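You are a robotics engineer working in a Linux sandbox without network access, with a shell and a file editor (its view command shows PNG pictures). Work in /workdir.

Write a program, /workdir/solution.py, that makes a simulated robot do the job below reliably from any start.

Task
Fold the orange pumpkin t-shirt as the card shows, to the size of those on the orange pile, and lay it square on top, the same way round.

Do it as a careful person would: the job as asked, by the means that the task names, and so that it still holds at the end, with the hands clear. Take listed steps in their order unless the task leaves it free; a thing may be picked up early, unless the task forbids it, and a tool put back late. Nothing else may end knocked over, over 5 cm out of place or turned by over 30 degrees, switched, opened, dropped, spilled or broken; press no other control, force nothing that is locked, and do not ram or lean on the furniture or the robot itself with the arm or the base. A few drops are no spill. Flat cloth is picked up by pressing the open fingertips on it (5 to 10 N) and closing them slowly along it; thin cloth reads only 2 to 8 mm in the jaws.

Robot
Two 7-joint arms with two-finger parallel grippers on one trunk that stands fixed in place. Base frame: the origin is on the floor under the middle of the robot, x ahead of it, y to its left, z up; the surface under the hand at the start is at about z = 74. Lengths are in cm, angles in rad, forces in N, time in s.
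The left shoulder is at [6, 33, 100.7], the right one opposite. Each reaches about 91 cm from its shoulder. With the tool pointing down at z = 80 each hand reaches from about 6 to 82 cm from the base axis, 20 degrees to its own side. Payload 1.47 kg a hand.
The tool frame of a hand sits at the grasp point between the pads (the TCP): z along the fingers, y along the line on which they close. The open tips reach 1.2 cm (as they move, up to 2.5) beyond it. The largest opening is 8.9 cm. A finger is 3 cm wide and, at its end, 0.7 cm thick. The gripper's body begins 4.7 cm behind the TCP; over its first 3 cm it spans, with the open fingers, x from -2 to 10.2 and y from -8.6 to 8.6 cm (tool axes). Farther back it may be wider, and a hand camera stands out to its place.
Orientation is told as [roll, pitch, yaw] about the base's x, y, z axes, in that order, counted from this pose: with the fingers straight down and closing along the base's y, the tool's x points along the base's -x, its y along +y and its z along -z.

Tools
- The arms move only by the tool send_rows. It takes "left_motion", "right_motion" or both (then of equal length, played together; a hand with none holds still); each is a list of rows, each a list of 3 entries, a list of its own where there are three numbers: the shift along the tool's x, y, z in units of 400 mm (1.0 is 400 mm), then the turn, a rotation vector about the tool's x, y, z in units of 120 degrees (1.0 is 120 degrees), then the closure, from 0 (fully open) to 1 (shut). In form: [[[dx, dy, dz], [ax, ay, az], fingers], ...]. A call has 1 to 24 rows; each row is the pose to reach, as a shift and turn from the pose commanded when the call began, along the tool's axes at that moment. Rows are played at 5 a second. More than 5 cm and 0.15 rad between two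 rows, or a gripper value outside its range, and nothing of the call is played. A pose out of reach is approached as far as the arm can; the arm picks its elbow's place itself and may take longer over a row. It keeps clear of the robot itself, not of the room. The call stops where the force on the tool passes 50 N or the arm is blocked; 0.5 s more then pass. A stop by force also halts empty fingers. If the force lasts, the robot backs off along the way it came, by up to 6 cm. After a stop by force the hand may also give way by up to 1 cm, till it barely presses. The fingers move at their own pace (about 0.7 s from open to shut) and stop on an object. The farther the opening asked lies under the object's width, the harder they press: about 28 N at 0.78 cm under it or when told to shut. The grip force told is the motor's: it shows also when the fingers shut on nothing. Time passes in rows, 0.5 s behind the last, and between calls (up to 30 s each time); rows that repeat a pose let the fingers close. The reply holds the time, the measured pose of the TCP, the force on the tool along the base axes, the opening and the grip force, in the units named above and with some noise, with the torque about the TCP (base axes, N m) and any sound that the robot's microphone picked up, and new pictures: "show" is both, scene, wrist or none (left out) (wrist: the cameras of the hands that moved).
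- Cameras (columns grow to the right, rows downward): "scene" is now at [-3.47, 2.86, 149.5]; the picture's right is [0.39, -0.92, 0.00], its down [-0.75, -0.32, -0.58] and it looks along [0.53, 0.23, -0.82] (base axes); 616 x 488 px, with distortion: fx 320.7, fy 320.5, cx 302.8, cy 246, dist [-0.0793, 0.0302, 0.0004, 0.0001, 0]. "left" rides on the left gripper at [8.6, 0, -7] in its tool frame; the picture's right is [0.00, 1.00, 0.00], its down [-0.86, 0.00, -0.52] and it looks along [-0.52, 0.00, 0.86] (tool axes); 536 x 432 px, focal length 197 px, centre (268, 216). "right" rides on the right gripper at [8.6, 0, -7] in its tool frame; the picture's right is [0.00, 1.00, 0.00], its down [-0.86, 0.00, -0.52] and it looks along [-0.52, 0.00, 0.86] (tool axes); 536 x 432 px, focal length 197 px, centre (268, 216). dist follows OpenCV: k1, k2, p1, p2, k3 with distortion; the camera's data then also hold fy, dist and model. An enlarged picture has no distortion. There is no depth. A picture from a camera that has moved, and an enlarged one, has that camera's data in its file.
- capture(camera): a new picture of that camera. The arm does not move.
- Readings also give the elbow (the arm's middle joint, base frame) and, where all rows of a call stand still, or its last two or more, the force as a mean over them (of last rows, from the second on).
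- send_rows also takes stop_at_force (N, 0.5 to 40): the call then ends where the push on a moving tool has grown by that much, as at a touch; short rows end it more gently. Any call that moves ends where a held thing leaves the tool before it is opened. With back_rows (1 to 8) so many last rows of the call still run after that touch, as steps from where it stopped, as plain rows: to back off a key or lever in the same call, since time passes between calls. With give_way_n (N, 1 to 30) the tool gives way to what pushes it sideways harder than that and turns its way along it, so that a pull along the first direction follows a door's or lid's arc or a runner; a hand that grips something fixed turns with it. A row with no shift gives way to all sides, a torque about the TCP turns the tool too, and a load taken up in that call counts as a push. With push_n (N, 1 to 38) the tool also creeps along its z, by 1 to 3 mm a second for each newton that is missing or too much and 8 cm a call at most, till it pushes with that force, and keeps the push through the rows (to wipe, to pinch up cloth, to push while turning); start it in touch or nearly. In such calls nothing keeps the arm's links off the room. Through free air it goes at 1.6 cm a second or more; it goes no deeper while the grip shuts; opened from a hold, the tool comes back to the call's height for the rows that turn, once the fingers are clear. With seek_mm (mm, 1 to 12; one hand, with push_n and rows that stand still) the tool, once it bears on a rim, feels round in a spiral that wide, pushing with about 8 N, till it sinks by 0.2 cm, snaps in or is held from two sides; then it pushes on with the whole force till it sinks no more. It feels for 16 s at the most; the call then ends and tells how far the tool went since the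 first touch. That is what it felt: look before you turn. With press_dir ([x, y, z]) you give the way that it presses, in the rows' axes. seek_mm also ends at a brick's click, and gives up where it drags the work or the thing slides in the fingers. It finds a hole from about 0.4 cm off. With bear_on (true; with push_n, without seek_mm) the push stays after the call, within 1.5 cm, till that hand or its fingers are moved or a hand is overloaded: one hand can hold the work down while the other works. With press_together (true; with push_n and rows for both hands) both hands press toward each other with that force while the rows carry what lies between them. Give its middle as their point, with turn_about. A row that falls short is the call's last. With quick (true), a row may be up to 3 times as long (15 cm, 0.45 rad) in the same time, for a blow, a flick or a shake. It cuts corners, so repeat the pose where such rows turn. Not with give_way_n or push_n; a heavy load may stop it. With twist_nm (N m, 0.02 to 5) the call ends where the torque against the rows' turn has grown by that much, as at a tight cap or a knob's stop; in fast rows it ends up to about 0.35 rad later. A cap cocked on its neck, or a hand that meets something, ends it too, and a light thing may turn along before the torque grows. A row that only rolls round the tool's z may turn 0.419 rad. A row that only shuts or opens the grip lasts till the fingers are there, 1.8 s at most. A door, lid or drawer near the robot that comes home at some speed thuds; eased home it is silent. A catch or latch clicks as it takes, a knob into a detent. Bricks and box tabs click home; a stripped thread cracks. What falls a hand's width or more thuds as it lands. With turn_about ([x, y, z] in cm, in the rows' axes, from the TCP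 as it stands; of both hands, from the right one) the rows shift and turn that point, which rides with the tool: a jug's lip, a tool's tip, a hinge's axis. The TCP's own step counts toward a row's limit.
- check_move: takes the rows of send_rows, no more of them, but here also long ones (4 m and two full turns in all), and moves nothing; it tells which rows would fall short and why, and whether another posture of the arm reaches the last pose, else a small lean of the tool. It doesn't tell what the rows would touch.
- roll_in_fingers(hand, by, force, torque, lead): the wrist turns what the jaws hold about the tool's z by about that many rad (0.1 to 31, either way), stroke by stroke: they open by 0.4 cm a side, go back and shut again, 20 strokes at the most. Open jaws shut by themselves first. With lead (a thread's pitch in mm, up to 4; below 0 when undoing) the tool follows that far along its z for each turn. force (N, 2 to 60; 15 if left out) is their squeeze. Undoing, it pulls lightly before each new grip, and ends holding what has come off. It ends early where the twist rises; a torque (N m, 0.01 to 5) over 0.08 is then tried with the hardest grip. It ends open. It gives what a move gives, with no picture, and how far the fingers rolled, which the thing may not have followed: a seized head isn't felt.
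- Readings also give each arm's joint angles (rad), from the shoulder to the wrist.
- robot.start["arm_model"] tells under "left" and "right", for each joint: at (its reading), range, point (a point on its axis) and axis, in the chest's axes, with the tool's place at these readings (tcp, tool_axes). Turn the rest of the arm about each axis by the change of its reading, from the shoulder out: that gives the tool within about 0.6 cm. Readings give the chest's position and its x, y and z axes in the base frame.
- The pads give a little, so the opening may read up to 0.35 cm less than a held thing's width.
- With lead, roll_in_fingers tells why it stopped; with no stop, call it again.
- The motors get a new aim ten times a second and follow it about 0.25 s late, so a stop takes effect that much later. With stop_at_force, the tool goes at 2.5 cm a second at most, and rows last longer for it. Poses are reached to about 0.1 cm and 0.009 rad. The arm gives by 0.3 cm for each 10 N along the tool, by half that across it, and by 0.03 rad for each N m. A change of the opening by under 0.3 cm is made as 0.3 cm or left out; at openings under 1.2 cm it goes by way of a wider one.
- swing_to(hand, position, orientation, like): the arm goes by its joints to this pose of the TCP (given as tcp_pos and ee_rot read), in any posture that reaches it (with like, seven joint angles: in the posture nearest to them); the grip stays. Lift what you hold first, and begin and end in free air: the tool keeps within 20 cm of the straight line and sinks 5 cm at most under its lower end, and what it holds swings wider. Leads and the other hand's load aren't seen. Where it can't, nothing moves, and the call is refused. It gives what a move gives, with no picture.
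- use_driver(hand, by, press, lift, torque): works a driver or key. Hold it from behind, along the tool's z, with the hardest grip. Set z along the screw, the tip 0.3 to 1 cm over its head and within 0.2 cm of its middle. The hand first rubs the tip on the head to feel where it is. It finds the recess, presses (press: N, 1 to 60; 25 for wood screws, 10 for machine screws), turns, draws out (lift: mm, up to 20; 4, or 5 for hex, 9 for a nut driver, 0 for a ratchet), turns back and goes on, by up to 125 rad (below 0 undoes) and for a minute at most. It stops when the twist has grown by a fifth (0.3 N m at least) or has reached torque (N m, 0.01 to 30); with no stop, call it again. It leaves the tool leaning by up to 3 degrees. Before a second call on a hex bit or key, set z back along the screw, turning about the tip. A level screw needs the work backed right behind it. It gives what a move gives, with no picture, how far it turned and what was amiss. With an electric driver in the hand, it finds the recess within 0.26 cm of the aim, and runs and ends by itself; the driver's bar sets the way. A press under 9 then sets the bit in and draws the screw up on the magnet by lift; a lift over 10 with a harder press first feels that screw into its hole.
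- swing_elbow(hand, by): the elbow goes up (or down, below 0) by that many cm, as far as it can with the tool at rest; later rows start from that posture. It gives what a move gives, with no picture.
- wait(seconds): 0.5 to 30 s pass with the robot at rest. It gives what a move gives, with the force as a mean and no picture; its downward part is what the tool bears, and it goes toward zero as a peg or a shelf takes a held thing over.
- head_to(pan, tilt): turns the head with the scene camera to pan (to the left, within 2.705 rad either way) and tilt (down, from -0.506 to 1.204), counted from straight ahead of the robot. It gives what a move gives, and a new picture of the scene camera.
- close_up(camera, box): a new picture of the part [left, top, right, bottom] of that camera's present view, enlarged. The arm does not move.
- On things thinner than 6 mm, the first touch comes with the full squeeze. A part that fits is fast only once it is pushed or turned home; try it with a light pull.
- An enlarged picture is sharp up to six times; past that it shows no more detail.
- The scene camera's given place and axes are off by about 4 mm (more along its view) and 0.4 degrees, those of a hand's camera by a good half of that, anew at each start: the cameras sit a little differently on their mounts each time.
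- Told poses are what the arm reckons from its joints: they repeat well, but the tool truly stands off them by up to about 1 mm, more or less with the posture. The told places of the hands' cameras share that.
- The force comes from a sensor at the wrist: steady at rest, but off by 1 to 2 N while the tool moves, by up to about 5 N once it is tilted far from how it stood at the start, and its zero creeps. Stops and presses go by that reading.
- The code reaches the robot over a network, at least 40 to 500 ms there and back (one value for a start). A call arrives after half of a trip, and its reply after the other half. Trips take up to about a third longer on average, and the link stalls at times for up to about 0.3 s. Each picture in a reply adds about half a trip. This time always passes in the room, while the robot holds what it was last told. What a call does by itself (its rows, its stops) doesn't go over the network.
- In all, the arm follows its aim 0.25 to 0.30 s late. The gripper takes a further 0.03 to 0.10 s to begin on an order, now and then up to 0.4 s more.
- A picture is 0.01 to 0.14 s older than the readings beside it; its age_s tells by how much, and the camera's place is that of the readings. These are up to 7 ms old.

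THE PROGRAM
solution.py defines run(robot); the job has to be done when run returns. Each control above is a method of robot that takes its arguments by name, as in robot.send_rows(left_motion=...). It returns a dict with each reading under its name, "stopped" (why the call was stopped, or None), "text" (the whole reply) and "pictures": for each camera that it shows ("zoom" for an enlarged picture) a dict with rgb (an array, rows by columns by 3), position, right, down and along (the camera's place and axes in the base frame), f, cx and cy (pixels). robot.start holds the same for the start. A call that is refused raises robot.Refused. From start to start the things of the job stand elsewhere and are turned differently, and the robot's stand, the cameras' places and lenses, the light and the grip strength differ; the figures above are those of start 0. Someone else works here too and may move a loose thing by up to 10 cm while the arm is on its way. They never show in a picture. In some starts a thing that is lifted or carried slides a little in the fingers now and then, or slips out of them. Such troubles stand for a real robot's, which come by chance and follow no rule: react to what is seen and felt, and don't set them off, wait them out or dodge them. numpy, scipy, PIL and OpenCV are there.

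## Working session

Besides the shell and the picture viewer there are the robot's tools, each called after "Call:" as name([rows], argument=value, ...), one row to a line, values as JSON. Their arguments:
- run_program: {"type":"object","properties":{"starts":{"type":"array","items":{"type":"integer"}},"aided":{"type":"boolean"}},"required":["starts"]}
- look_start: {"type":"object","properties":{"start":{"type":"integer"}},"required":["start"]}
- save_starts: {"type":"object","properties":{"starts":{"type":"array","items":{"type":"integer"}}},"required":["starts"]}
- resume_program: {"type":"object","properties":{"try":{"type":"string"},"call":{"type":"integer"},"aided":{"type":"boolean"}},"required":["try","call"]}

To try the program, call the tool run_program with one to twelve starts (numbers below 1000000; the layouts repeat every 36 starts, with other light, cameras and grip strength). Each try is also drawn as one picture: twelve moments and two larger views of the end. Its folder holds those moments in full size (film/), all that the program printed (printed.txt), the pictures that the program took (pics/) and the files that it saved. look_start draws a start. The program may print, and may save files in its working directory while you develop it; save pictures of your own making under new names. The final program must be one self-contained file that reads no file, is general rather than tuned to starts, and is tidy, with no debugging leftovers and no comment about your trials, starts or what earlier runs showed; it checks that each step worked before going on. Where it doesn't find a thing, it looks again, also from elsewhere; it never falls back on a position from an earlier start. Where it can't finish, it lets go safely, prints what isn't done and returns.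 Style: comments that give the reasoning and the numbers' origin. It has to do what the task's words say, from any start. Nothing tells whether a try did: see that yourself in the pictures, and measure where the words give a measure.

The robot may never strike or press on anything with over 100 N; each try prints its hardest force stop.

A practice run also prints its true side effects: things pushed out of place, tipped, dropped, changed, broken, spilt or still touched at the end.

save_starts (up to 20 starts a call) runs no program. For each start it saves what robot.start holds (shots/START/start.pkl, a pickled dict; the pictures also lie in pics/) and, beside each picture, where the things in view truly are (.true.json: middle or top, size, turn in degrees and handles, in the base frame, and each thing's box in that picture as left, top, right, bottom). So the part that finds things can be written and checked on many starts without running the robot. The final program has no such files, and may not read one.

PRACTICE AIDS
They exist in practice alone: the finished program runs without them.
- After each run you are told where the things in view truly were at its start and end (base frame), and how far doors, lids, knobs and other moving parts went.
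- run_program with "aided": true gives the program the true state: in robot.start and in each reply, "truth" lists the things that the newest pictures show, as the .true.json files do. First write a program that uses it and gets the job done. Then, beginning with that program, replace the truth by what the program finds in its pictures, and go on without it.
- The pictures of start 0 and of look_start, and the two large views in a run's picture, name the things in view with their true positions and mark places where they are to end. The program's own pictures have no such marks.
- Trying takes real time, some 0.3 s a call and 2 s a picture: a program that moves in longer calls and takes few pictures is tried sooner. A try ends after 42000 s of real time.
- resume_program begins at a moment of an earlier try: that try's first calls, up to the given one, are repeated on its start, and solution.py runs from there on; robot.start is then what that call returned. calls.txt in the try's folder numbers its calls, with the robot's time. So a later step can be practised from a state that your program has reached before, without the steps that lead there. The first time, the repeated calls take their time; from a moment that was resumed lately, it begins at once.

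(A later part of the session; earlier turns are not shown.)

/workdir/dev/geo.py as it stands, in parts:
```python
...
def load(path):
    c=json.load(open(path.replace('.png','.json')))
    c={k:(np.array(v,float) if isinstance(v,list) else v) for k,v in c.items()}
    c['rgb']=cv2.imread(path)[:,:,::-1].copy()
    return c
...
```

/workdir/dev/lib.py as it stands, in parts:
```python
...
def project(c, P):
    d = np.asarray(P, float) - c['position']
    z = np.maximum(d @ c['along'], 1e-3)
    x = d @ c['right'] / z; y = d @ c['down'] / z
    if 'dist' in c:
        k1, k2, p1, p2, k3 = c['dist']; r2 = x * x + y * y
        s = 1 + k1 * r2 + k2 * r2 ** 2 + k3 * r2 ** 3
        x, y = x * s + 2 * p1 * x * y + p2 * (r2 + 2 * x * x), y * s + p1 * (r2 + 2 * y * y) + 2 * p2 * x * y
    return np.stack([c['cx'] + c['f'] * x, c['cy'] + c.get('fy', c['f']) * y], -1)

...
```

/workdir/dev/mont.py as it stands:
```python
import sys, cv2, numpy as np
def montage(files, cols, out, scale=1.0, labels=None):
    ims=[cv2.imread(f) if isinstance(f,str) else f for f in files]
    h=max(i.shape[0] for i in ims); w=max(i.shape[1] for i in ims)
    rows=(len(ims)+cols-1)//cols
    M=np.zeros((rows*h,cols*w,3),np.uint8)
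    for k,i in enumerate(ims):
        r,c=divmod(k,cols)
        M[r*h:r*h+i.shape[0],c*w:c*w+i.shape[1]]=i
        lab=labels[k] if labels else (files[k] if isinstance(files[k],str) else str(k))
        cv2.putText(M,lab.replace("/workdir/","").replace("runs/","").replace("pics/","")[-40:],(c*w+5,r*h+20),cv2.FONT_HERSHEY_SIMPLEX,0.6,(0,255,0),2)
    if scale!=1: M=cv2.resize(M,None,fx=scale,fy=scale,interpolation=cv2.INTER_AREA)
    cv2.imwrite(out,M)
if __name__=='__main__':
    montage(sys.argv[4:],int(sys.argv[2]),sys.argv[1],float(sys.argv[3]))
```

```bash
cd /workdir; for r in 008 010 012 018 023 024; do echo "=== $r"; d=$(ls -d runs/$r*); n=$(grep -n "^def run" $d/solution.py | tail -1 | cut -d: -f1); tail -n +$n $d/solution.py; done
```

```text
=== 008
def run(robot):
    b = Bot(robot)
    th = np.radians(65); U = np.array([np.cos(th), np.sin(th), 0]); N = np.cross(Z, U)
    R = down(U)
    def look():
        b.go(left=look_pose([50, 20], U), right=([35, -22, 95], None, None), speed=24)
        b.snap("left")
    d = unit([-15, 35])
    drag2(b, dict(left=([35, 31.5], 3 * unit(d + N[:2]), R), right=([48.5, -3], -2 * d, R)))
    look()
    c = np.array(b.truth()["own_corners"])
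    d = unit(c[3] - c[1])
    drag2(b, dict(left=(c[3] - 4.5 * d - U, 3 * d, R), right=(c[1] + 6 * d, -1 * d, R)))
    look()
    c = np.array(b.truth()["own_corners"]); n = np.array(b.truth()["neck"])
    drag2(b, dict(left=(n - 2 * U, 2 * U, R), right=((c[0] + c[1]) / 2 + 2 * U, -1 * U, R)), gap=8.9, z=76.1)
    look()
    b.say("end")
=== 010
def run(robot):
    b = Bot(robot)
    th = np.radians(69); U = np.array([np.cos(th), np.sin(th), 0]); N = np.cross(Z, U)
    O = v3([40.5, -1.3])
    R = down(U)
    def look():
        b.go(left=look_pose([50, 20], U), right=([35, -22, 95], down(U), None), speed=24)
        b.snap("left")
    drag2(b, dict(left=(O + 12 * U + 10.5 * N, 2 * N, R), right=(O + 9 * U - 10.5 * N, -3 * N, R)), gap=3, force=6)
    look()
    c = np.array(b.truth()["own_corners"])
    O = v3(c[0] + c[1]) / 2; U = unit(v3(b.truth()["neck"]) - O); N = np.cross(Z, U)
    side_fold(b, O, U, -N, v3(c[3]) - 3.2 * U + .5 * N, v3(c[0]) + 2 * U - .5 * N, biteL=2.3)
    look()
=== 012
def run(robot):
    b = Bot(robot)
    O = v3([42.5, -2]); U = unit(v3([54.1, 32.6]) - O); N = np.cross(Z, U)
    def look():
        b.go(left=look_pose([50, 20], U), right=([35, -22, 95], down(U), None), speed=24)
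        b.snap("left")
    fold(b, dict(left=O + 8.6 * N, right=O + 8 * N), N, dict(left=(v3([30.7, 28.2]), unit([.947, .32, 0]), 2.0, .7), right=(v3([29.5, 3.2]) + 2 * U, -N, 2.0, .7)), U)
    look()
=== 018
def run(robot):
    b = Bot(robot)
    O = v3([42.3, -2.5]); U = unit(v3([54.1, 32.6]) - O); N = np.cross(Z, U)
    sg = dict(left=1, right=-1); du = dict(left=0.5, right=-0.5)
    def both(u, z, g, lean=0, w=6.0):
        return {h: at_tip(O + (u + du[h]) * U + sg[h] * w * N + (TABLE + z) * Z, tilt(down(-N, -sg[h] * N, 13), -U, lean), g) for h in HANDS}
    def seq(L):
        return {h: [x[h] for x in L] for h in HANDS}
    b.go(**seq([both(1, 20, 3.5, w=14), both(1, 8, 3.5), both(1, 1.2, 3.5)]), speed=20)
    b.go(**{h: (None, None, None) for h in HANDS}, least=5, kw=dict(push_n=7))
    b.say("pressed")
    b.go(**{h: (b.cmd[h][0] + 1.4 * U, None, 0) for h in HANDS}, least=8, kw=dict(push_n=7))
    b.say("closed")
    b.zoom(O + 80 * Z, 30)
    D = 10
    b.go(**seq([both(2, 3, 0), both(-1, 7.5, 0), both(4.5 - D, 9, 0)]), speed=8)
    b.say("dragged")
    b.zoom(O + 80 * Z + 5 * U, 45)
    uf = 18 - D; r = 15.5
    arc = lambda a, lean=0: both(uf - r * np.cos(np.radians(a)), 1.5 + a / 180 + .85 * r * np.sin(np.radians(a)), 0, lean)
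    b.go(**seq([arc(a) for a in (45, 60, 75, 90)]), speed=10)
    b.snap("right"); b.zoom(O + 80 * Z + 12 * U, 35)
    b.go(**seq([arc(a) for a in (105, 120, 135, 150, 165, 180)]), speed=10)
    b.say("q laid")
    b.snap("right"); b.zoom(O + 77 * Z + 18 * U, 30)
    b.go(**{h: (b.cmd[h][0] + 1.2 * U, None, 3) for h in HANDS}, least=3)
    b.go(**{h: [(b.cmd[h][0] + 2 * U + .5 * Z, None, 3), (b.cmd[h][0] + 2 * U + 8 * Z + sg[h] * N, None, 3)] for h in HANDS}, speed=8)
    b.say("released")
    b.snap("right")
    b.go(right=([40, -25, 95], down(-N), 3), left=(b.cmd["left"][0] + 5 * Z, None, 3), speed=24)
    b.go(left=look_pose(O + 18 * U, -N, 30), speed=24)
    b.snap("left"); b.zoom(O + 77 * Z + 18 * U, 30)
=== 023
def run(robot):
    b = Bot(robot)
    U = unit(v3([6.0, 15.5])); N = np.cross(Z, U)
    c = v3([48.3, 14.8])
    tidy(b, "left", v3(c, 92), down(-N))
    slide(b, "left", c, down(-N), [43, 3], np.radians(180 - 68.8), 76.5)
    b.go(left=look_pose([43, 3], dirn(90), 30), speed=24); b.snap("left")
    slide(b, "left", [45.6, 66.3], down(dirn(3)), [43, 26], np.radians(-3), 79.7, force=3, speed=10)
    b.go(left=look_pose([43, 14], dirn(0), 36), speed=24); b.snap("left"); piles(b)
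    b.zoom([43, 14, 76], 45)
=== 024
def run(robot):
    b = Bot(robot)
    A = dirn(0); B = dirn(90)
    sg = dict(left=1, right=-1)
    def both(x, y, z, g, lean=0, w=6.0):
        return {h: at_tip(np.array([x, y, z]) + sg[h] * w * B, tilt(down(sg[h] * B, -sg[h] * B, 4), A, lean), g) for h in HANDS}
    def seq(L):
        return {h: [x[h] for x in L] for h in HANDS}
    def see(y=26, z=84, x=45):
        b.zoom([x, y, z], 32)
    b.go(**seq([both(51.6, 2.7, 95, 4, w=16), both(51.6, 2.7, 82, 4), both(51.6, 2.7, 75.2, 4)]), speed=20)
    b.go(**{h: (None, None, None) for h in HANDS}, least=5, kw=dict(push_n=7))
    b.say("pressed")
    b.go(**{h: (b.cmd[h][0] - 1.2 * A, None, 0) for h in HANDS}, least=8, kw=dict(push_n=7))
    b.say("closed")
    arc = lambda a: both(50.4 - 12 * (1 - np.cos(np.radians(a))), 2.7, 74.7 + 16 * np.sin(np.radians(a)), 0)
    b.go(**seq([arc(a) for a in (10, 20, 35, 50, 70, 90)] + [both(38, 2.7, 99, 0, 5)]), speed=10)
    see(3, 88, 38)
    b.go(**seq([both(53, 26.5, 99, 0, 22)]), speed=12)
    b.say("q over"); see(26, 88, 52); b.snap("right"); b.snap("left")
    W = [both(43.2 + a, 26.5, 78 + z, 0, t) for a, z, t in ((9.5, 18, 22), (6, 16.5, 25), (2, 14.5, 30), (-2, 11, 35), (-5, 7, 40), (-6.7, 3.5, 45), (-7.3, 1.6, 50))]
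    for i, j in ((0, 3), (3, 5), (5, 7)):
        b.go(**seq(W[i:j]), speed=8); b.snap("right")
    b.say("q laid")
    up = {h: unit(Z - b.cmd[h][1][:, 2] * b.cmd[h][1][2, 2]) for h in HANDS}
    b.go(**{h: (b.cmd[h][0] + 0.9 * up[h], None, 3) for h in HANDS}, least=3)
    b.go(**{h: [(b.cmd[h][0] - 5 * A, None, None), (b.cmd[h][0] - 6 * A + 8 * Z, None, None)] for h in HANDS}, speed=8)
    b.go(right=([40, -20, 95], down(A), 3), left=([38, 36, 98], down(B), 3), speed=24)
    survey(b, [43.2, 26.5], B)
    side_look(b, "right", [43.2, 26.5, 80], dirn(90), dist=42, size=24, cz=92, ang=42)
    b.zoom([43.2, 26.5, 80], 28)
```

```bash
cd /workdir; sed -n '/^def side_fold/,/^def run/p' runs/010*/solution.py; cat runs/006*/printed.txt | head -80; ls runs/006*; python3 -c "
import json;d=json.load(open('shots/0/pics/000_scene.true.json'));print(json.dumps(d)[:3000])"; ls shots/0 shots/0/pics
```

```text
def side_fold(b, O, U, out, eL, eR, wL=8.4, wR=8.0, biteL=3.0, biteR=2.3):
    """out: unit vector from the middle line to the side that is folded"""
    R = down(U)
    pinch(b, dict(left=(eL, -out, R, biteL, 1.0), right=(eR, -out, R, biteR, 0.7)), look=False)
    p0 = {h: v3(b.cmd[h][0]) for h in HANDS}
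    w = dict(left=wL, right=wR)
    r = {h: (p0[h] - O) @ out - w[h] - 0.35 for h in HANDS}
    print("radii", r)
    paths = {h: [] for h in HANDS}
    n = 14
    for t in np.arange(1, n + 1) / n:
        a = np.pi * t
        for h in HANDS:
            p = p0[h] - out * r[h] * (1 - np.cos(a)) + Z * (TABLE + 0.3 + 1.3 * t + 0.8 * r[h] * np.sin(a))
            paths[h].append(at_tip(p, down(U, out, 30 * t), 0))
    b.rows(paths)
    b.say("folded")
    def both():
        for h in HANDS: b.zoom(b.cmd[h][0] + 2 * b.cmd[h][1][:, 2], 11, h)
    both()
    Rr = b.cmd["left"][1]
    side = unit(-out - Rr[:, 2] * (-out @ Rr[:, 2]))
    b.go(**{h: (b.cmd[h][0] + 1.3 * side + 1.2 * Z, None, 3) for h in HANDS}, least=3)
    both()
    b.go(**{h: [(b.cmd[h][0] - 2 * out + 3 * Z, None, 5)] for h in HANDS}, speed=10)
    both()

def run(robot):
[pressed] t=11.3 wall=16 stop=None
    left [62.05, 8.11, 76.61] cmd [62.05  8.11 76.61] F [-1.3, 0.9, 6.9] gap 4.0 1.7
    right [35.38, 15.54, 76.6] cmd [35.38 15.54 76.6 ] F [-0.6, 0.0, 6.0] gap 3.76 1.2
[closed] t=13.5 wall=36 stop=None
    left [62.01, 9.7, 76.7] cmd [62.01  9.7  76.7 ] F [-0.1, -1.0, 6.1] gap 0.44 6.2
    right [35.49, 16.94, 76.71] cmd [35.49 16.94 76.71] F [0.6, -2.0, 7.6] gap 0.48 7.5
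    truth  [53.4, 29.3, 74.2] 75.9 [[32.5, 43.7, 74.2], [33.4, 16.7, 74.3], [64.1, 9.8, 75.1], [62.7, 52.5, 74.2]] [71.3, 29.7, 74.2] 1.0
    truth  [53.4, 29.3, 74.2] 75.9 [[32.5, 43.7, 74.2], [33.4, 16.7, 74.3], [64.1, 9.8, 75.1], [62.7, 52.5, 74.2]] [71.3, 29.7, 74.2] 1.0
[q top] t=19.0 wall=89 stop=None
    left [71.9, 15.55, 120.79] cmd [ 71.62  15.42 121.33] F [-0.1, 0.1, 0.1] gap 0.4 5.8 q [-0.213, 0.291, 0.545, 1.321, -0.047, 0.888, 1.414]
    right [60.54, -7.96, 113.13] cmd [ 60.63  -8.15 113.43] F [-0.1, -0.6, -0.2] gap 0.48 6.2 q [0.674, 0.127, -0.049, 1.623, -0.674, 1.11, -0.29]
    truth  [70.0, 6.3, 98.2] 120.1 [[64.7, -13.1, 84.4], [61.2, -10.4, 111.4], [73.7, 17.1, 119.5], [71.6, 14.6, 75.1]] [80.8, 17.0, 97.1] 0.16
[q laid] t=24.0 wall=131 stop=None
    left [33.17, 33.48, 77.94] cmd [33.3  33.29 78.02] F [0.1, -0.2, 0.0] gap 0.4 5.2 q [-0.457, -0.265, 0.524, 2.936, 0.284, 0.459, 0.925]
    right [29.29, 6.34, 77.64] cmd [29.47  6.38 78.02] F [0.1, 0.0, -0.1] gap 0.44 5.9 q [0.822, 0.298, 0.211, 2.288, -0.122, 0.569, -0.012]
    truth  [46.4, 17.3, 74.5] 77.0 [[51.6, -6.7, 74.4], [28.6, 4.5, 75.2], [34.0, 35.5, 76.2], [69.1, 17.0, 74.2]] [52.4, 32.8, 75.1] 0.92
    truth  [46.4, 17.3, 74.5] 77.0 [[51.6, -6.7, 74.4], [28.6, 4.5, 75.2], [34.0, 35.5, 76.2], [69.1, 17.0, 74.2]] [52.4, 32.8, 75.1] 0.92
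    truth  [46.4, 17.3, 74.5] 77.0 [[51.6, -6.7, 74.4], [28.6, 4.5, 75.2], [34.0, 35.5, 76.2], [69.1, 17.0, 74.2]] [52.4, 32.8, 75.1] 0.92
[open] t=25.9 wall=144 stop=None
    left [32.66, 33.7, 77.86] cmd [32.84 33.5  78.02] F [-0.3, 0.1, -0.1] gap 4.0 0.0
    right [28.84, 6.54, 77.63] cmd [29.02  6.6  78.02] F [0.4, 0.0, -0.2] gap 3.96 0.1
    truth  [46.3, 17.2, 74.4] 76.8 [[51.6, -6.7, 74.3], [27.6, 5.0, 72.2], [32.1, 35.3, 75.6], [69.1, 17.0, 74.2]] [52.4, 32.8, 75.1] 0.94
    truth  [46.3, 17.2, 74.4] 76.8 [[51.6, -6.7, 74.3], [27.5, 4.9, 72.3], [32.1, 35.3, 75.6], [69.1, 17.0, 74.2]] [52.4, 32.8, 75.1] 0.94
    truth  [46.3, 17.2, 74.4] 76.7 [[51.6, -6.7, 74.3], [27.6, 4.9, 72.3], [31.8, 35.5, 75.0], [69.1, 17.0, 74.2]] [52.4, 32.8, 75.1] 0.94
    truth  [46.3, 17.2, 74.4] 76.7 [[51.6, -6.7, 74.3], [27.6, 4.9, 72.3], [31.8, 35.5, 75.0], [69.1, 17.0, 74.2]] [52.4, 32.8, 75.1] 0.94
    truth  [46.3, 17.2, 74.4] 76.7 [[51.6, -6.7, 74.3], [27.6, 4.9, 72.3], [31.8, 35.5, 75.0], [69.1, 17.0, 74.2]] [52.4, 32.8, 75.1] 0.94
calls.txt
film
film.png
pics
printed.txt
solution.py
{"time_s": 0.0, "things": [{"name": "orange pumpkin t-shirt", "centre": [53.3, 29.8, 74.2], "corners": [[64.2, 7.2, 74.3], [62.5, 53.2, 74.3], [32.2, 44.1, 74.2], [33.4, 14.0, 74.2]], "top_z": 74.9, "own_corners": [[32.2, 44.1, 74.2], [33.4, 14.0, 74.2], [64.2, 7.2, 74.3], [62.5, 53.2, 74.3]], "lies_open": 1.0, "neck": [71.3, 30.5, 74.2], "box": [228, 175, 377, 291]}, {"name": "fudge bar", "centre": [44.5, -12.5, 75.1], "size": [10.0, 4.8, 2.2], "yaw": -4.0, "tilt": 0, "foot_top_z": [74.0, 76.2], "box": [414, 268, 443, 309]}, {"name": "folded pumpkin t-shirt", "centre": [45.6, 66.3, 77.0], "size": [18.0, 19.9, 2.0], "yaw": -87.0, "tilt": 0, "foot_top_z": [76.0, 78.1], "box": [144, 181, 214, 225]}, {"name":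 "folded pumpkin t-shirt", "centre": [45.2, 65.6, 75.0], "size": [18.0, 19.9, 2.0], "yaw": -90.0, "tilt": 0, "foot_top_z": [73.7, 76.2], "box": [147, 193, 217, 226]}, {"name": "orange treat box left inner wall", "centre": [45.0, -24.2, 74.1], "handles": [[45.0, -22.6, 74.1]], "moves": "turns", "axis": [1.0, 0.0, 0.0], "pivot": [45.0, -26.6, 74.1], "now": 0.0, "shut_open": [90.0, 0.0], "box": [460, 285, 483, 323]}]}
shots/0:
pics
start.pkl

shots/0/pics:
000_left.json
000_left.png
000_left.true.json
000_right.json
000_right.png
000_right.true.json
000_scene.json
000_scene.png
000_scene.true.json
```

View /workdir/start0/pics/000_scene.png

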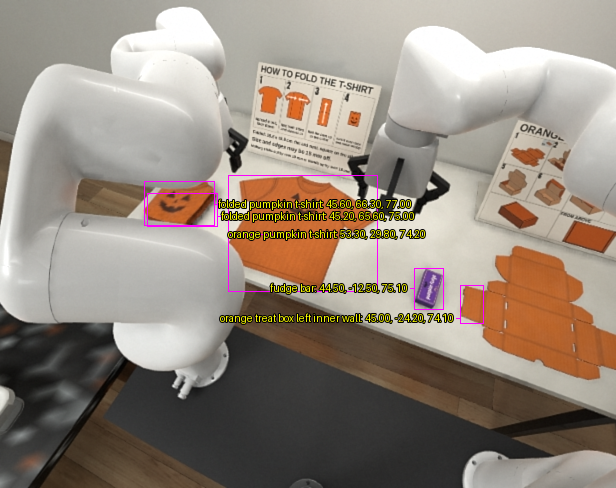

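```bash
cd /workdir; ls runs/006*/pics runs/008*/pics runs/010*/pics runs/012*/pics runs/018*/pics runs/024*/pics | grep -v json | tr '\n' ' '; python3 dev/mont.py /tmp/a.png 3 1 $(ls runs/008*/pics/*left.png | sed -n '2p;$p') $(ls runs/010*/pics/*left.png | tail -1) $(ls runs/012*/pics/*left.png | tail -1) $(ls runs/018*/pics/*zoom.png | tail -1) $(ls runs/024*/pics/*zoom.png | tail -1)
```

```text
runs/006_start0/pics: 000_left.png 000_right.png 000_scene.png 009_zoom.png 010_zoom.png 013_scene.png 015_scene.png 016_left.png 017_right.png 019_left.png 020_right.png 022_left.png 023_right.png 024_scene.png  runs/008_start0/pics: 032_left.png 039_left.png 047_left.png  runs/010_start0/pics: 055_left.png 062_zoom.png 063_zoom.png 065_zoom.png 066_zoom.png 068_zoom.png 069_zoom.png 072_left.png  runs/012_start0/pics: 077_zoom.png 078_zoom.png 081_zoom.png 082_zoom.png 085_zoom.png 086_zoom.png 089_left.png  runs/018_start0/pics: 094_scene.png 095_zoom.png 097_zoom.png 099_right.png 100_zoom.png 103_right.png 104_zoom.png 107_right.png 111_left.png 112_zoom.png  runs/024_start0/pics: 134_scene.png 135_zoom.png 137_zoom.png 138_right.png 139_left.png 141_right.png 144_right.png 146_right.png 152_zoom.png 156_zoom.png 159_zoom.png 161_zoom.png 162_zoom.png 
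```

View /tmp/a.png

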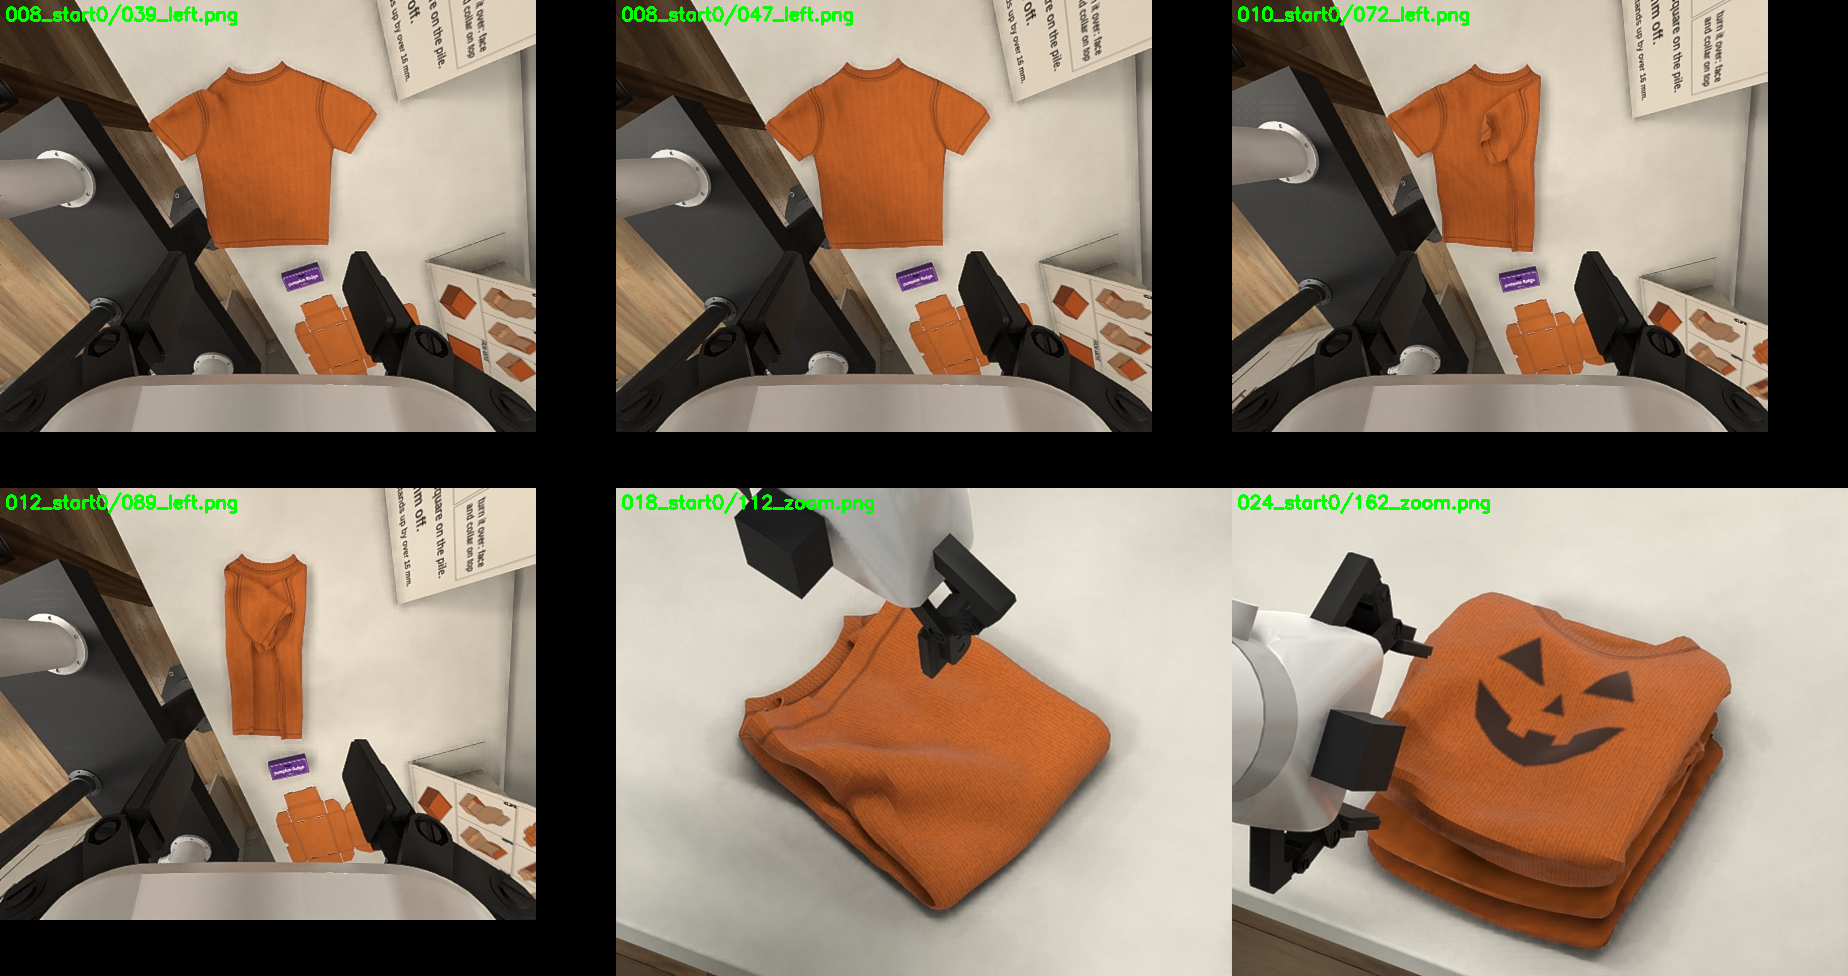

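```bash
mkdir -p /workdir/src; cd /workdir/src
cat > a_head.py <<'EOF'
"""Fold the pumpkin t-shirt as its card shows and lay it square on the pile.

Places on the table are complex numbers x + iy (cm, base frame), so that multiplying by a
unit number turns them. Places on the shirt are u + iv: u runs from the middle of the hem to
the collar and v to the left of that, seen from above. Heights count from the table top.
"""
from collections import namedtuple

import cv2
import numpy as np
from scipy.spatial import cKDTree
from scipy.spatial.transform import Rotation

DEG = np.pi / 180
TABLE = 74.0
OPEN = 8.9
HANDS = ("left", "right")
SIDE = {"left": 1, "right": -1}
SHOULDER = {"left": np.array([6, 33, 100.7]), "right": np.array([6, -33, 100.7])}
TOOL_DOWN = np.diag([-1.0, 1.0, -1.0])  # the tool's axes where ee_rot reads zero
CLEAR = 12.0  # fingertips this high pass over the pile with the shirt on it


class Failed(Exception):
    """A step did not work out."""


def unit(z):
    return z / abs(z)


def turn(angle):
    return np.exp(1j * angle)


def xy(z):
    return np.stack([np.real(z), np.imag(z)], -1)


EOF
cat > b_arms.py <<'EOF'
# ---------------------------------------------------------------------------- the arms

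class Pose(namedtuple("Pose", "at z yaw lean gap", defaults=(0j, OPEN))):
    """A hand: place and height of its fingertips, the bearing of its camera (not wrapped, as
    the wrist cannot spin on), where the fingers point (direction times angle), and the opening."""

    def frame(self):
        """The TCP and the tool's axes."""
        axes = (lean_turn(self.lean) * Rotation.from_euler("z", self.yaw - np.pi)).as_matrix() @ TOOL_DOWN
        tip = np.array([self.at.real, self.at.imag, TABLE + self.z])
        return tip - tip_length(self.gap) * axes[:, 2], axes

    def moved(self, by=0j, up=0.0, **changes):
        return self._replace(at=self.at + by, z=self.z + up)._replace(**changes)

    def toward(self, other, part):
        return Pose(*(a + part * (b - a) for a, b in zip(self, other)))


def lean_turn(lean):
    return Rotation.from_rotvec([lean.imag, -lean.real, 0])


def tip_length(gap):
    """How far the tips reach beyond the TCP; the fingers swing on links (measured by touch)."""
    return np.interp(gap, [0, 2, 4, 6, OPEN], [2.5, 2.56, 2.43, 2.14, 1.24])


def outward(hand, at):
    return unit(at - complex(*SHOULDER[hand][:2]))


def arm_span(hand, pose):
    """From shoulder to wrist, which lies 24.7 cm behind the TCP and 7.6 cm aside (arm model)."""
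    tcp, axes = pose.frame()
    wrist = axes.T @ (tcp - SHOULDER[hand]) - [0, 0, 24.7]
    return np.hypot(np.hypot(*wrist[:2]) - 7.6, wrist[2])


def in_reach(hand, pose, way=None):
    """The pose with its fingers leant out, or that way, as little as reaching it takes.
    The straight arm spans 64.9 cm; 63 keeps the elbow bent."""
    way = outward(hand, pose.at) if way is None else way
    for angle in np.arange(0, 60 * DEG, DEG):
        leant = pose._replace(lean=pose.lean + angle * way)
        if arm_span(hand, leant) < 63:
            return leant
    raise Failed(f"the {hand} hand cannot reach ({pose.at.real:.0f}, {pose.at.imag:.0f})")


class Arms:
    """Moves the hands through Poses. Rows count from the commanded pose, so that is kept here."""

    def __init__(self, robot):
        self.robot = robot
        self.reading = robot.wait(seconds=0.5)
        self.pose = {hand: self.measured(hand) for hand in HANDS}

    def measured(self, hand):
        rot = Rotation.from_euler("xyz", self.reading[hand + "_ee_rot"])
        fingers = rot.apply([0, 0, -1])
        gap = self.reading[hand + "_finger_gap"]
        tip = self.reading[hand + "_tcp_pos"] + tip_length(gap) * fingers
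        at = complex(*tip[:2])
        lean = turn(np.arctan2(fingers[1], fingers[0])) * np.arccos(min(1.0, -fingers[2]))
        yaw = (lean_turn(lean).inv() * rot).as_rotvec()[2] + np.pi
        # The last joint tells which way round the wrist is wound.
        wound = np.angle(outward(hand, at)) + SIDE[hand] * self.reading[hand + "_joint angles"][6]
        return Pose(at, tip[2] - TABLE, wound + np.angle(turn(yaw - wound)), lean, gap)

    def move(self, ways, speed=20.0, rows=1, push=None):
        """Take each hand through its Pose or list of Poses, in step, at speed (cm/s) and in at
        least so many rows a leg. With push (N) the hands bear down with that force meanwhile."""
        ways = {hand: [self.pose[hand]] + [in_reach(hand, p) for p in ([way] if isinstance(way, Pose) else way)]
                for hand, way in ways.items()}
        steps = []
        for leg in range(1, len(next(iter(ways.values())))):
            count = rows
            for a, b in (way[leg - 1:leg + 1] for way in ways.values()):
                length = max(np.hypot(abs(b.at - a.at), b.z - a.z), np.linalg.norm(b.frame()[0] - a.frame()[0]))
                angle = np.hypot(b.yaw - a.yaw, abs(b.lean - a.lean))
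                # Five rows a second; a row may turn 0.15 rad.
                count = max(count, int(np.ceil(max(5 * length / speed, angle / 0.125))))
            steps += [{hand: way[leg - 1].toward(way[leg], (i + 1) / count) for hand, way in ways.items()}
                      for i in range(count)]
        for first in range(0, len(steps), 24):
            self.send(steps[first:first + 24], push)

    def send(self, steps, push):
        call = {"push_n": push} if push else {}
        for hand in steps[0]:
            origin, axes = self.pose[hand].frame()
            call[hand + "_motion"] = []
            for step in steps:
                tcp, goal = step[hand].frame()
                call[hand + "_motion"].append([
                    (axes.T @ (tcp - origin) / 40).tolist(),
                    (Rotation.from_matrix(axes.T @ goal).as_rotvec() / (120 * DEG)).tolist(),
                    float(np.clip(1 - step[hand].gap / OPEN, 0, 1))])
        self.reading = self.robot.send_rows(**call)
        trouble = self.reading["stopped"]
        for hand, goal in steps[-1].items():
            now = self.measured(hand)
            if push:
                # The hand has crept along its fingers, and the arm gives by 0.03 cm for each N.
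                fingers = goal.frame()[1][:, 2]
                crept = (now.z - goal.z) / fingers[2] + 0.03 * self.reading[hand + "_force"][2]
                goal = goal.moved(crept * complex(*fingers[:2]), crept * fingers[2])
            if np.hypot(abs(now.at - goal.at), now.z - goal.z) > 1.2:
                trouble = trouble or f"the {hand} hand fell short"
            self.pose[hand] = goal
        if trouble:
            for hand in steps[0]:
                self.pose[hand] = self.measured(hand)._replace(gap=self.pose[hand].gap)
            raise Failed(trouble)

    def settle(self):
        """Let the free hands come to rest and take over where they truly are."""
        self.reading = self.robot.wait(seconds=0.5)
        for hand in HANDS:
            now = self.measured(hand)
            self.pose[hand] = self.pose[hand]._replace(at=now.at, z=now.z)

    def travel(self, goals):
        """Bring empty hands to their goals, up and over everything on the table."""
        high = {hand: [p._replace(z=max(p.z, CLEAR)) for p in (self.pose[hand], goal)] + [goal]
                for hand, goal in goals.items()}
        self.move(high)

    def raise_elbow(self, hand):
        """Rows let the elbow wander, till it meets the trunk or the other arm: set it upright."""
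        joints = self.reading[hand + "_joint angles"]
        if abs(joints[2]) < 0.9:
            return
        pose = self.pose[hand]
        tcp, axes = pose.frame()
        bearing = np.angle(outward(hand, pose.at))
        try:
            self.reading = self.robot.swing_to(
                hand=hand, position=tcp.tolist(),
                orientation=Rotation.from_matrix(axes @ TOOL_DOWN).as_euler("xyz").tolist(),
                like=[bearing, -0.3, 0, 2.2, 0, 1.1, SIDE[hand] * (pose.yaw - bearing)])
        except self.robot.Refused:
            return

    def press(self, goals, force):
        """Set the fingertips down from the goals, which lie about 1 cm over the cloth."""
        self.travel(goals)
        for _ in range(4):
            self.move({hand: self.pose[hand] for hand in goals}, rows=5, push=force)
            if all(self.reading[hand + "_force"][2] > 0.6 * force for hand in goals):
                return
        raise Failed("the fingers found nothing to press on")

    def holds(self, hand):
        """Shut on nothing, the jaws read under 0.1 cm; on this cloth 0.2 cm or more."""
        return self.reading[hand + "_finger_gap"] > 0.12


EOF
cat > c_eyes.py <<'EOF'
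# ---------------------------------------------------------------------------- the pictures

CELL = 0.2  # cm; about what a pixel covers from the heights that the hand looks from
PLAN = np.arange(10, 100, CELL)[:, None] + 1j * np.arange(-35, 105, CELL)


def closed_line(corners):
    """Points every half centimetre round a polygon."""
    ring = np.append(corners, corners[0])
    run = np.append(0, np.cumsum(abs(np.diff(ring))))
    return np.interp(np.arange(0, run[-1], 0.5), run, ring)


def pattern(left, right):
    """An outline from the corners of its two halves, each given from hem to collar."""
    return closed_line(np.concatenate([left, np.conj(right[::-1])]))


# The spread shirt as measured from above: hem corner, armpit, the sleeve's two corners,
# shoulder, neck.
HEM, CUFF_LOW, CUFF_TOP, NECK = 15.05j, 21.8 + 18.9j, 29.8 + 23.7j, 39.85 + 5.05j
OPEN_HALF = np.array([HEM, 23 + 15.2j, CUFF_LOW, CUFF_TOP, 35.2 + 14.7j, 38.6 + 6.4j, NECK, 38.5 + 2j])
SPREAD = pattern(OPEN_HALF, OPEN_HALF)


class Shape(namedtuple("Shape", "origin along outline misfit")):
    """Cloth as found: its frame, its outline in that frame, and how far that strays (cm)."""

    def place(self, point):
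        return self.origin + self.along * point

    def corner(self, near, way, radius=5.0):
        """The point of the outline round near that lies farthest that way."""
        distance = abs(self.outline - near)
        points = self.outline[distance < distance.min() + radius]
        reach = (points / unit(way)).real
        return points[reach > reach.max() - 0.15].mean()

    def edge(self, near, way):
        """Where a finger's width (3 cm) going that way through near leaves the cloth."""
        way = unit(way)
        points = (self.outline - near) / way
        points = points[(abs(points.imag) < 1.5) & (abs(points.real) < 6)]
        if not len(points):
            raise Failed("the cloth's edge is not where its shape says")
        return near + way * np.percentile(points.real, 60)


def fit(outline, model, bearings):
    """Lay the model on the outline by closest points, from each of these first bearings."""
    tree = cKDTree(xy(outline))
    shapes = []
    for along in bearings:
        near = outline
        for _ in range(25):
            origin = near.mean() - along * model.mean()
            near = outline[tree.query(xy(origin + along * model))[1]]
            along = unit(np.vdot(model - model.mean(), near - near.mean()))
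        own = (outline - origin) / along
        misses = np.append(abs(origin + along * model - near), cKDTree(xy(model)).query(xy(own))[0])
        shapes.append(Shape(origin, along, own, np.sqrt(np.mean(misses ** 2))))
    return min(shapes, key=lambda shape: shape.misfit)


class View:
    """A hand camera's picture, redrawn as a plan of the level at some height over the table."""

    def __init__(self, picture, height=0.3):
        self.picture = picture
        rays = np.dstack([PLAN.real, PLAN.imag, np.full(PLAN.shape, TABLE + height)]) - picture["position"]
        depth = np.maximum(rays @ picture["along"], 1e-3)
        column, row = ((picture[centre] - 0.5 + picture["f"] * (rays @ picture[axis]) / depth).astype(np.float32)
                       for centre, axis in (("cx", "right"), ("cy", "down")))
        plan = cv2.remap(np.asarray(picture["rgb"], np.float32), column, row, cv2.INTER_LINEAR)
        self.rgb = cv2.GaussianBlur(plan, (0, 0), 0.8) + 1
        red, green, blue = np.moveaxis(self.rgb, 2, 0)
        self.light = self.rgb.max(2)
        self.colourful = 1 - self.rgb.min(2) / self.light
        # Ratios hold in any light: blue to red is 0.25 on the cloth and over 0.8 on the table.
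        self.orange = (blue < 0.55 * red) & (green < 0.76 * red) & (blue < green) & (red > 50)

    def outlines(self, mask, least):
        """The outlines of the mask's patches of at least that area (cm2), the largest first."""
        mask = cv2.morphologyEx(mask.astype(np.uint8), cv2.MORPH_OPEN, np.ones((3, 3), np.uint8))
        rings = cv2.findContours(mask, cv2.RETR_EXTERNAL, cv2.CHAIN_APPROX_NONE)[0]
        return [PLAN[ring[:, 0, 1], ring[:, 0, 0]] for ring in sorted(rings, key=cv2.contourArea, reverse=True)
                if cv2.contourArea(ring) * CELL ** 2 >= least]

    def ink(self, outline):
        """The points of the black print inside an outline."""
        ring = np.round(xy(outline - PLAN[0, 0])[:, ::-1] / CELL).astype(np.int32)
        inside = cv2.fillPoly(np.zeros(PLAN.shape, np.uint8), [ring], 1)
        inside = cv2.erode(inside, np.ones((15, 15), np.uint8)) > 0  # rims lie in shadow
        return PLAN[inside & (self.light < 0.62 * np.median(self.light[inside])) & (self.colourful < 0.62)]

    def table_edge(self, at):
        """The x at which the pale table top ends, between that place and the robot."""
        beside = abs(PLAN[0].imag - at.imag) < 30
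        pale = (self.colourful < 0.3) & (self.light > 20)
        level = np.median(self.light[pale & (abs(PLAN - at) < 25)])
        share = (pale & (self.light > 0.65 * level))[:, beside].mean(1)
        x = PLAN[:, 0].real
        off = x[(share < 0.2) & (x < at.real - 10)]
        return off.max() if len(off) else None


EOF
cd /workdir; python3 - <<'EOF'
import json,glob,numpy as np
for s in range(20):
    T={}
    for c in ('scene','left','right'):
        for t in json.load(open(f'shots/{s}/pics/000_{c}.true.json'))['things']:
            T.setdefault(t['name']+str(round(t['centre'][2])) if t['name'].startswith('fold') else t['name'],t)
    sh=T['orange pumpkin t-shirt']; f=T.get('fudge bar'); p=T['folded pumpkin t-shirt77']; q=T['folded pumpkin t-shirt75']
    print(s,f and f['centre'][:2],[c[:2] for c in sh['own_corners']],p['centre'][:2],p['yaw']+90,np.round(np.subtract(q['centre'],p['centre'])[:2],1),q['yaw']-p['yaw'])
EOF
```

```text
0 [44.5, -12.5] [[32.2, 44.1], [33.4, 14.0], [64.2, 7.2], [62.5, 53.2]] [45.6, 66.3] 3.0 [-0.4 -0.7] -3.0
1 [49.5, -7.5] [[39.4, 49.0], [41.1, 18.9], [72.0, 12.7], [69.5, 58.7]] [51.5, 70.1] 0.0 [-0.5 -0.8] -3.0
2 [44.5, -12.5] [[30.1, 43.0], [31.5, 12.9], [62.4, 6.4], [60.3, 52.4]] [45.6, 65.4] -9.0 [-0.8 -0.7] -3.0
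3 [44.5, -7.5] [[31.7, 47.0], [35.3, 17.1], [66.6, 12.8], [61.2, 58.5]] [46.4, 70.5] 16.0 [-0.4 -0.5] -2.0
4 [49.5, -12.5] [[36.1, 43.2], [38.6, 13.2], [69.8, 7.9], [65.9, 53.7]] [49.5, 63.9] -1.0 [-0.6 -0.7] -3.0
5 [44.5, -2.5] [[33.0, 54.0], [34.2, 23.9], [65.1, 17.2], [63.2, 63.2]] [49.9, 76.4] 2.0 [-0.5 -0.7] -2.0
6 [49.5, -12.5] [[37.2, 43.7], [38.5, 13.6], [69.4, 7.0], [67.4, 52.9]] [55.0, 67.0] 1.0 [-0.5 -0.7] -3.0
7 [44.5, -7.5] [[30.9, 44.5], [35.4, 14.7], [66.8, 11.4], [59.9, 56.9]] [46.0, 68.9] 4.0 [-0.4 -0.7] -3.0
8 [39.5, -12.5] [[27.7, 42.2], [29.5, 12.1], [60.6, 6.1], [57.8, 52.0]] [46.0, 66.8] 8.0 [-0.5 -0.5] -3.0
9 [44.5, -7.5] [[32.2, 43.9], [33.7, 13.8], [64.6, 7.4], [62.3, 53.4]] [49.9, 72.5] 4.0 [-0.4 -0.7] -3.0
10 [39.5, -2.5] [[27.4, 50.3], [31.0, 20.4], [62.4, 16.2], [56.8, 61.9]] [42.5, 75.5] -10.0 [-0.8 -0.6] -3.0
11 [44.5, -7.5] [[30.5, 47.5], [31.9, 17.4], [62.9, 10.9], [60.6, 56.9]] [52.0, 72.2] 1.0 [-0.5 -0.7] -3.0
12 [44.5, -2.5] [[31.9, 52.2], [34.2, 22.1], [65.3, 16.5], [61.8, 62.4]] [45.8, 77.0] 1.0 [-0.5 -0.7] -3.0
13 [49.5, -12.5] [[35.0, 43.8], [36.6, 13.8], [67.6, 7.5], [65.1, 53.4]] [51.7, 65.4] -7.0 [-0.8 -0.6] -2.0
14 [44.5, -12.5] [[30.6, 41.6], [33.4, 11.7], [64.6, 6.5], [60.3, 52.4]] [45.8, 66.2] 4.0 [-0.5 -0.7] -2.0
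15 [44.5, -12.5] [[34.6, 44.5], [35.6, 14.4], [66.4, 7.4], [64.9, 53.4]] [50.4, 67.4] 1.0 [-0.5 -0.7] -3.0
16 [44.5, -12.5] [[34.0, 40.3], [35.3, 10.2], [66.2, 3.6], [64.2, 49.5]] [47.2, 64.8] -4.0 [-0.7 -0.7] -3.0
17 [39.5, -12.5] [[26.1, 44.4], [27.3, 14.4], [58.2, 7.6], [56.4, 53.6]] [40.9, 64.5] 5.0 [-0.5 -0.6] -3.0
18 [44.5, -12.5] [[30.9, 38.6], [35.1, 8.8], [66.5, 5.2], [60.1, 50.8]] [48.5, 65.8] 7.0 [-0.5 -0.5] -3.0
19 [49.5, -12.5] [[36.8, 40.3], [38.2, 10.2], [69.1, 3.7], [67.0, 49.7]] [64.1, 68.0] 3.0 [-0.5 -0.7] -3.0
```

```bash
cd /workdir
cat > dev/t_survey.py <<'EOF'
def run(robot):
    import time
    t=time.time()
    a = Arms(robot)
    print(a.pose)
    a.travel({"left": look_pose(52+30j, 0, 55), "right": Pose(35-24j, 20, 60*DEG)})
    a.settle()
    print(a.reading["text"])
    robot.capture(camera="left")
    print(time.time(), time.time()-t)

def look_pose(at, yaw, height):
    pose = Pose(at, height, yaw, 12 * DEG * turn(yaw))
    tcp, axes = pose.frame()
    camera = tcp + axes @ [8.6, 0, -7]
    return pose.moved(at - complex(*camera[:2]), TABLE + height - camera[2])
EOF
cat src/a_head.py src/b_arms.py src/c_eyes.py dev/t_survey.py > solution.py
```

```text
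(no output)
```

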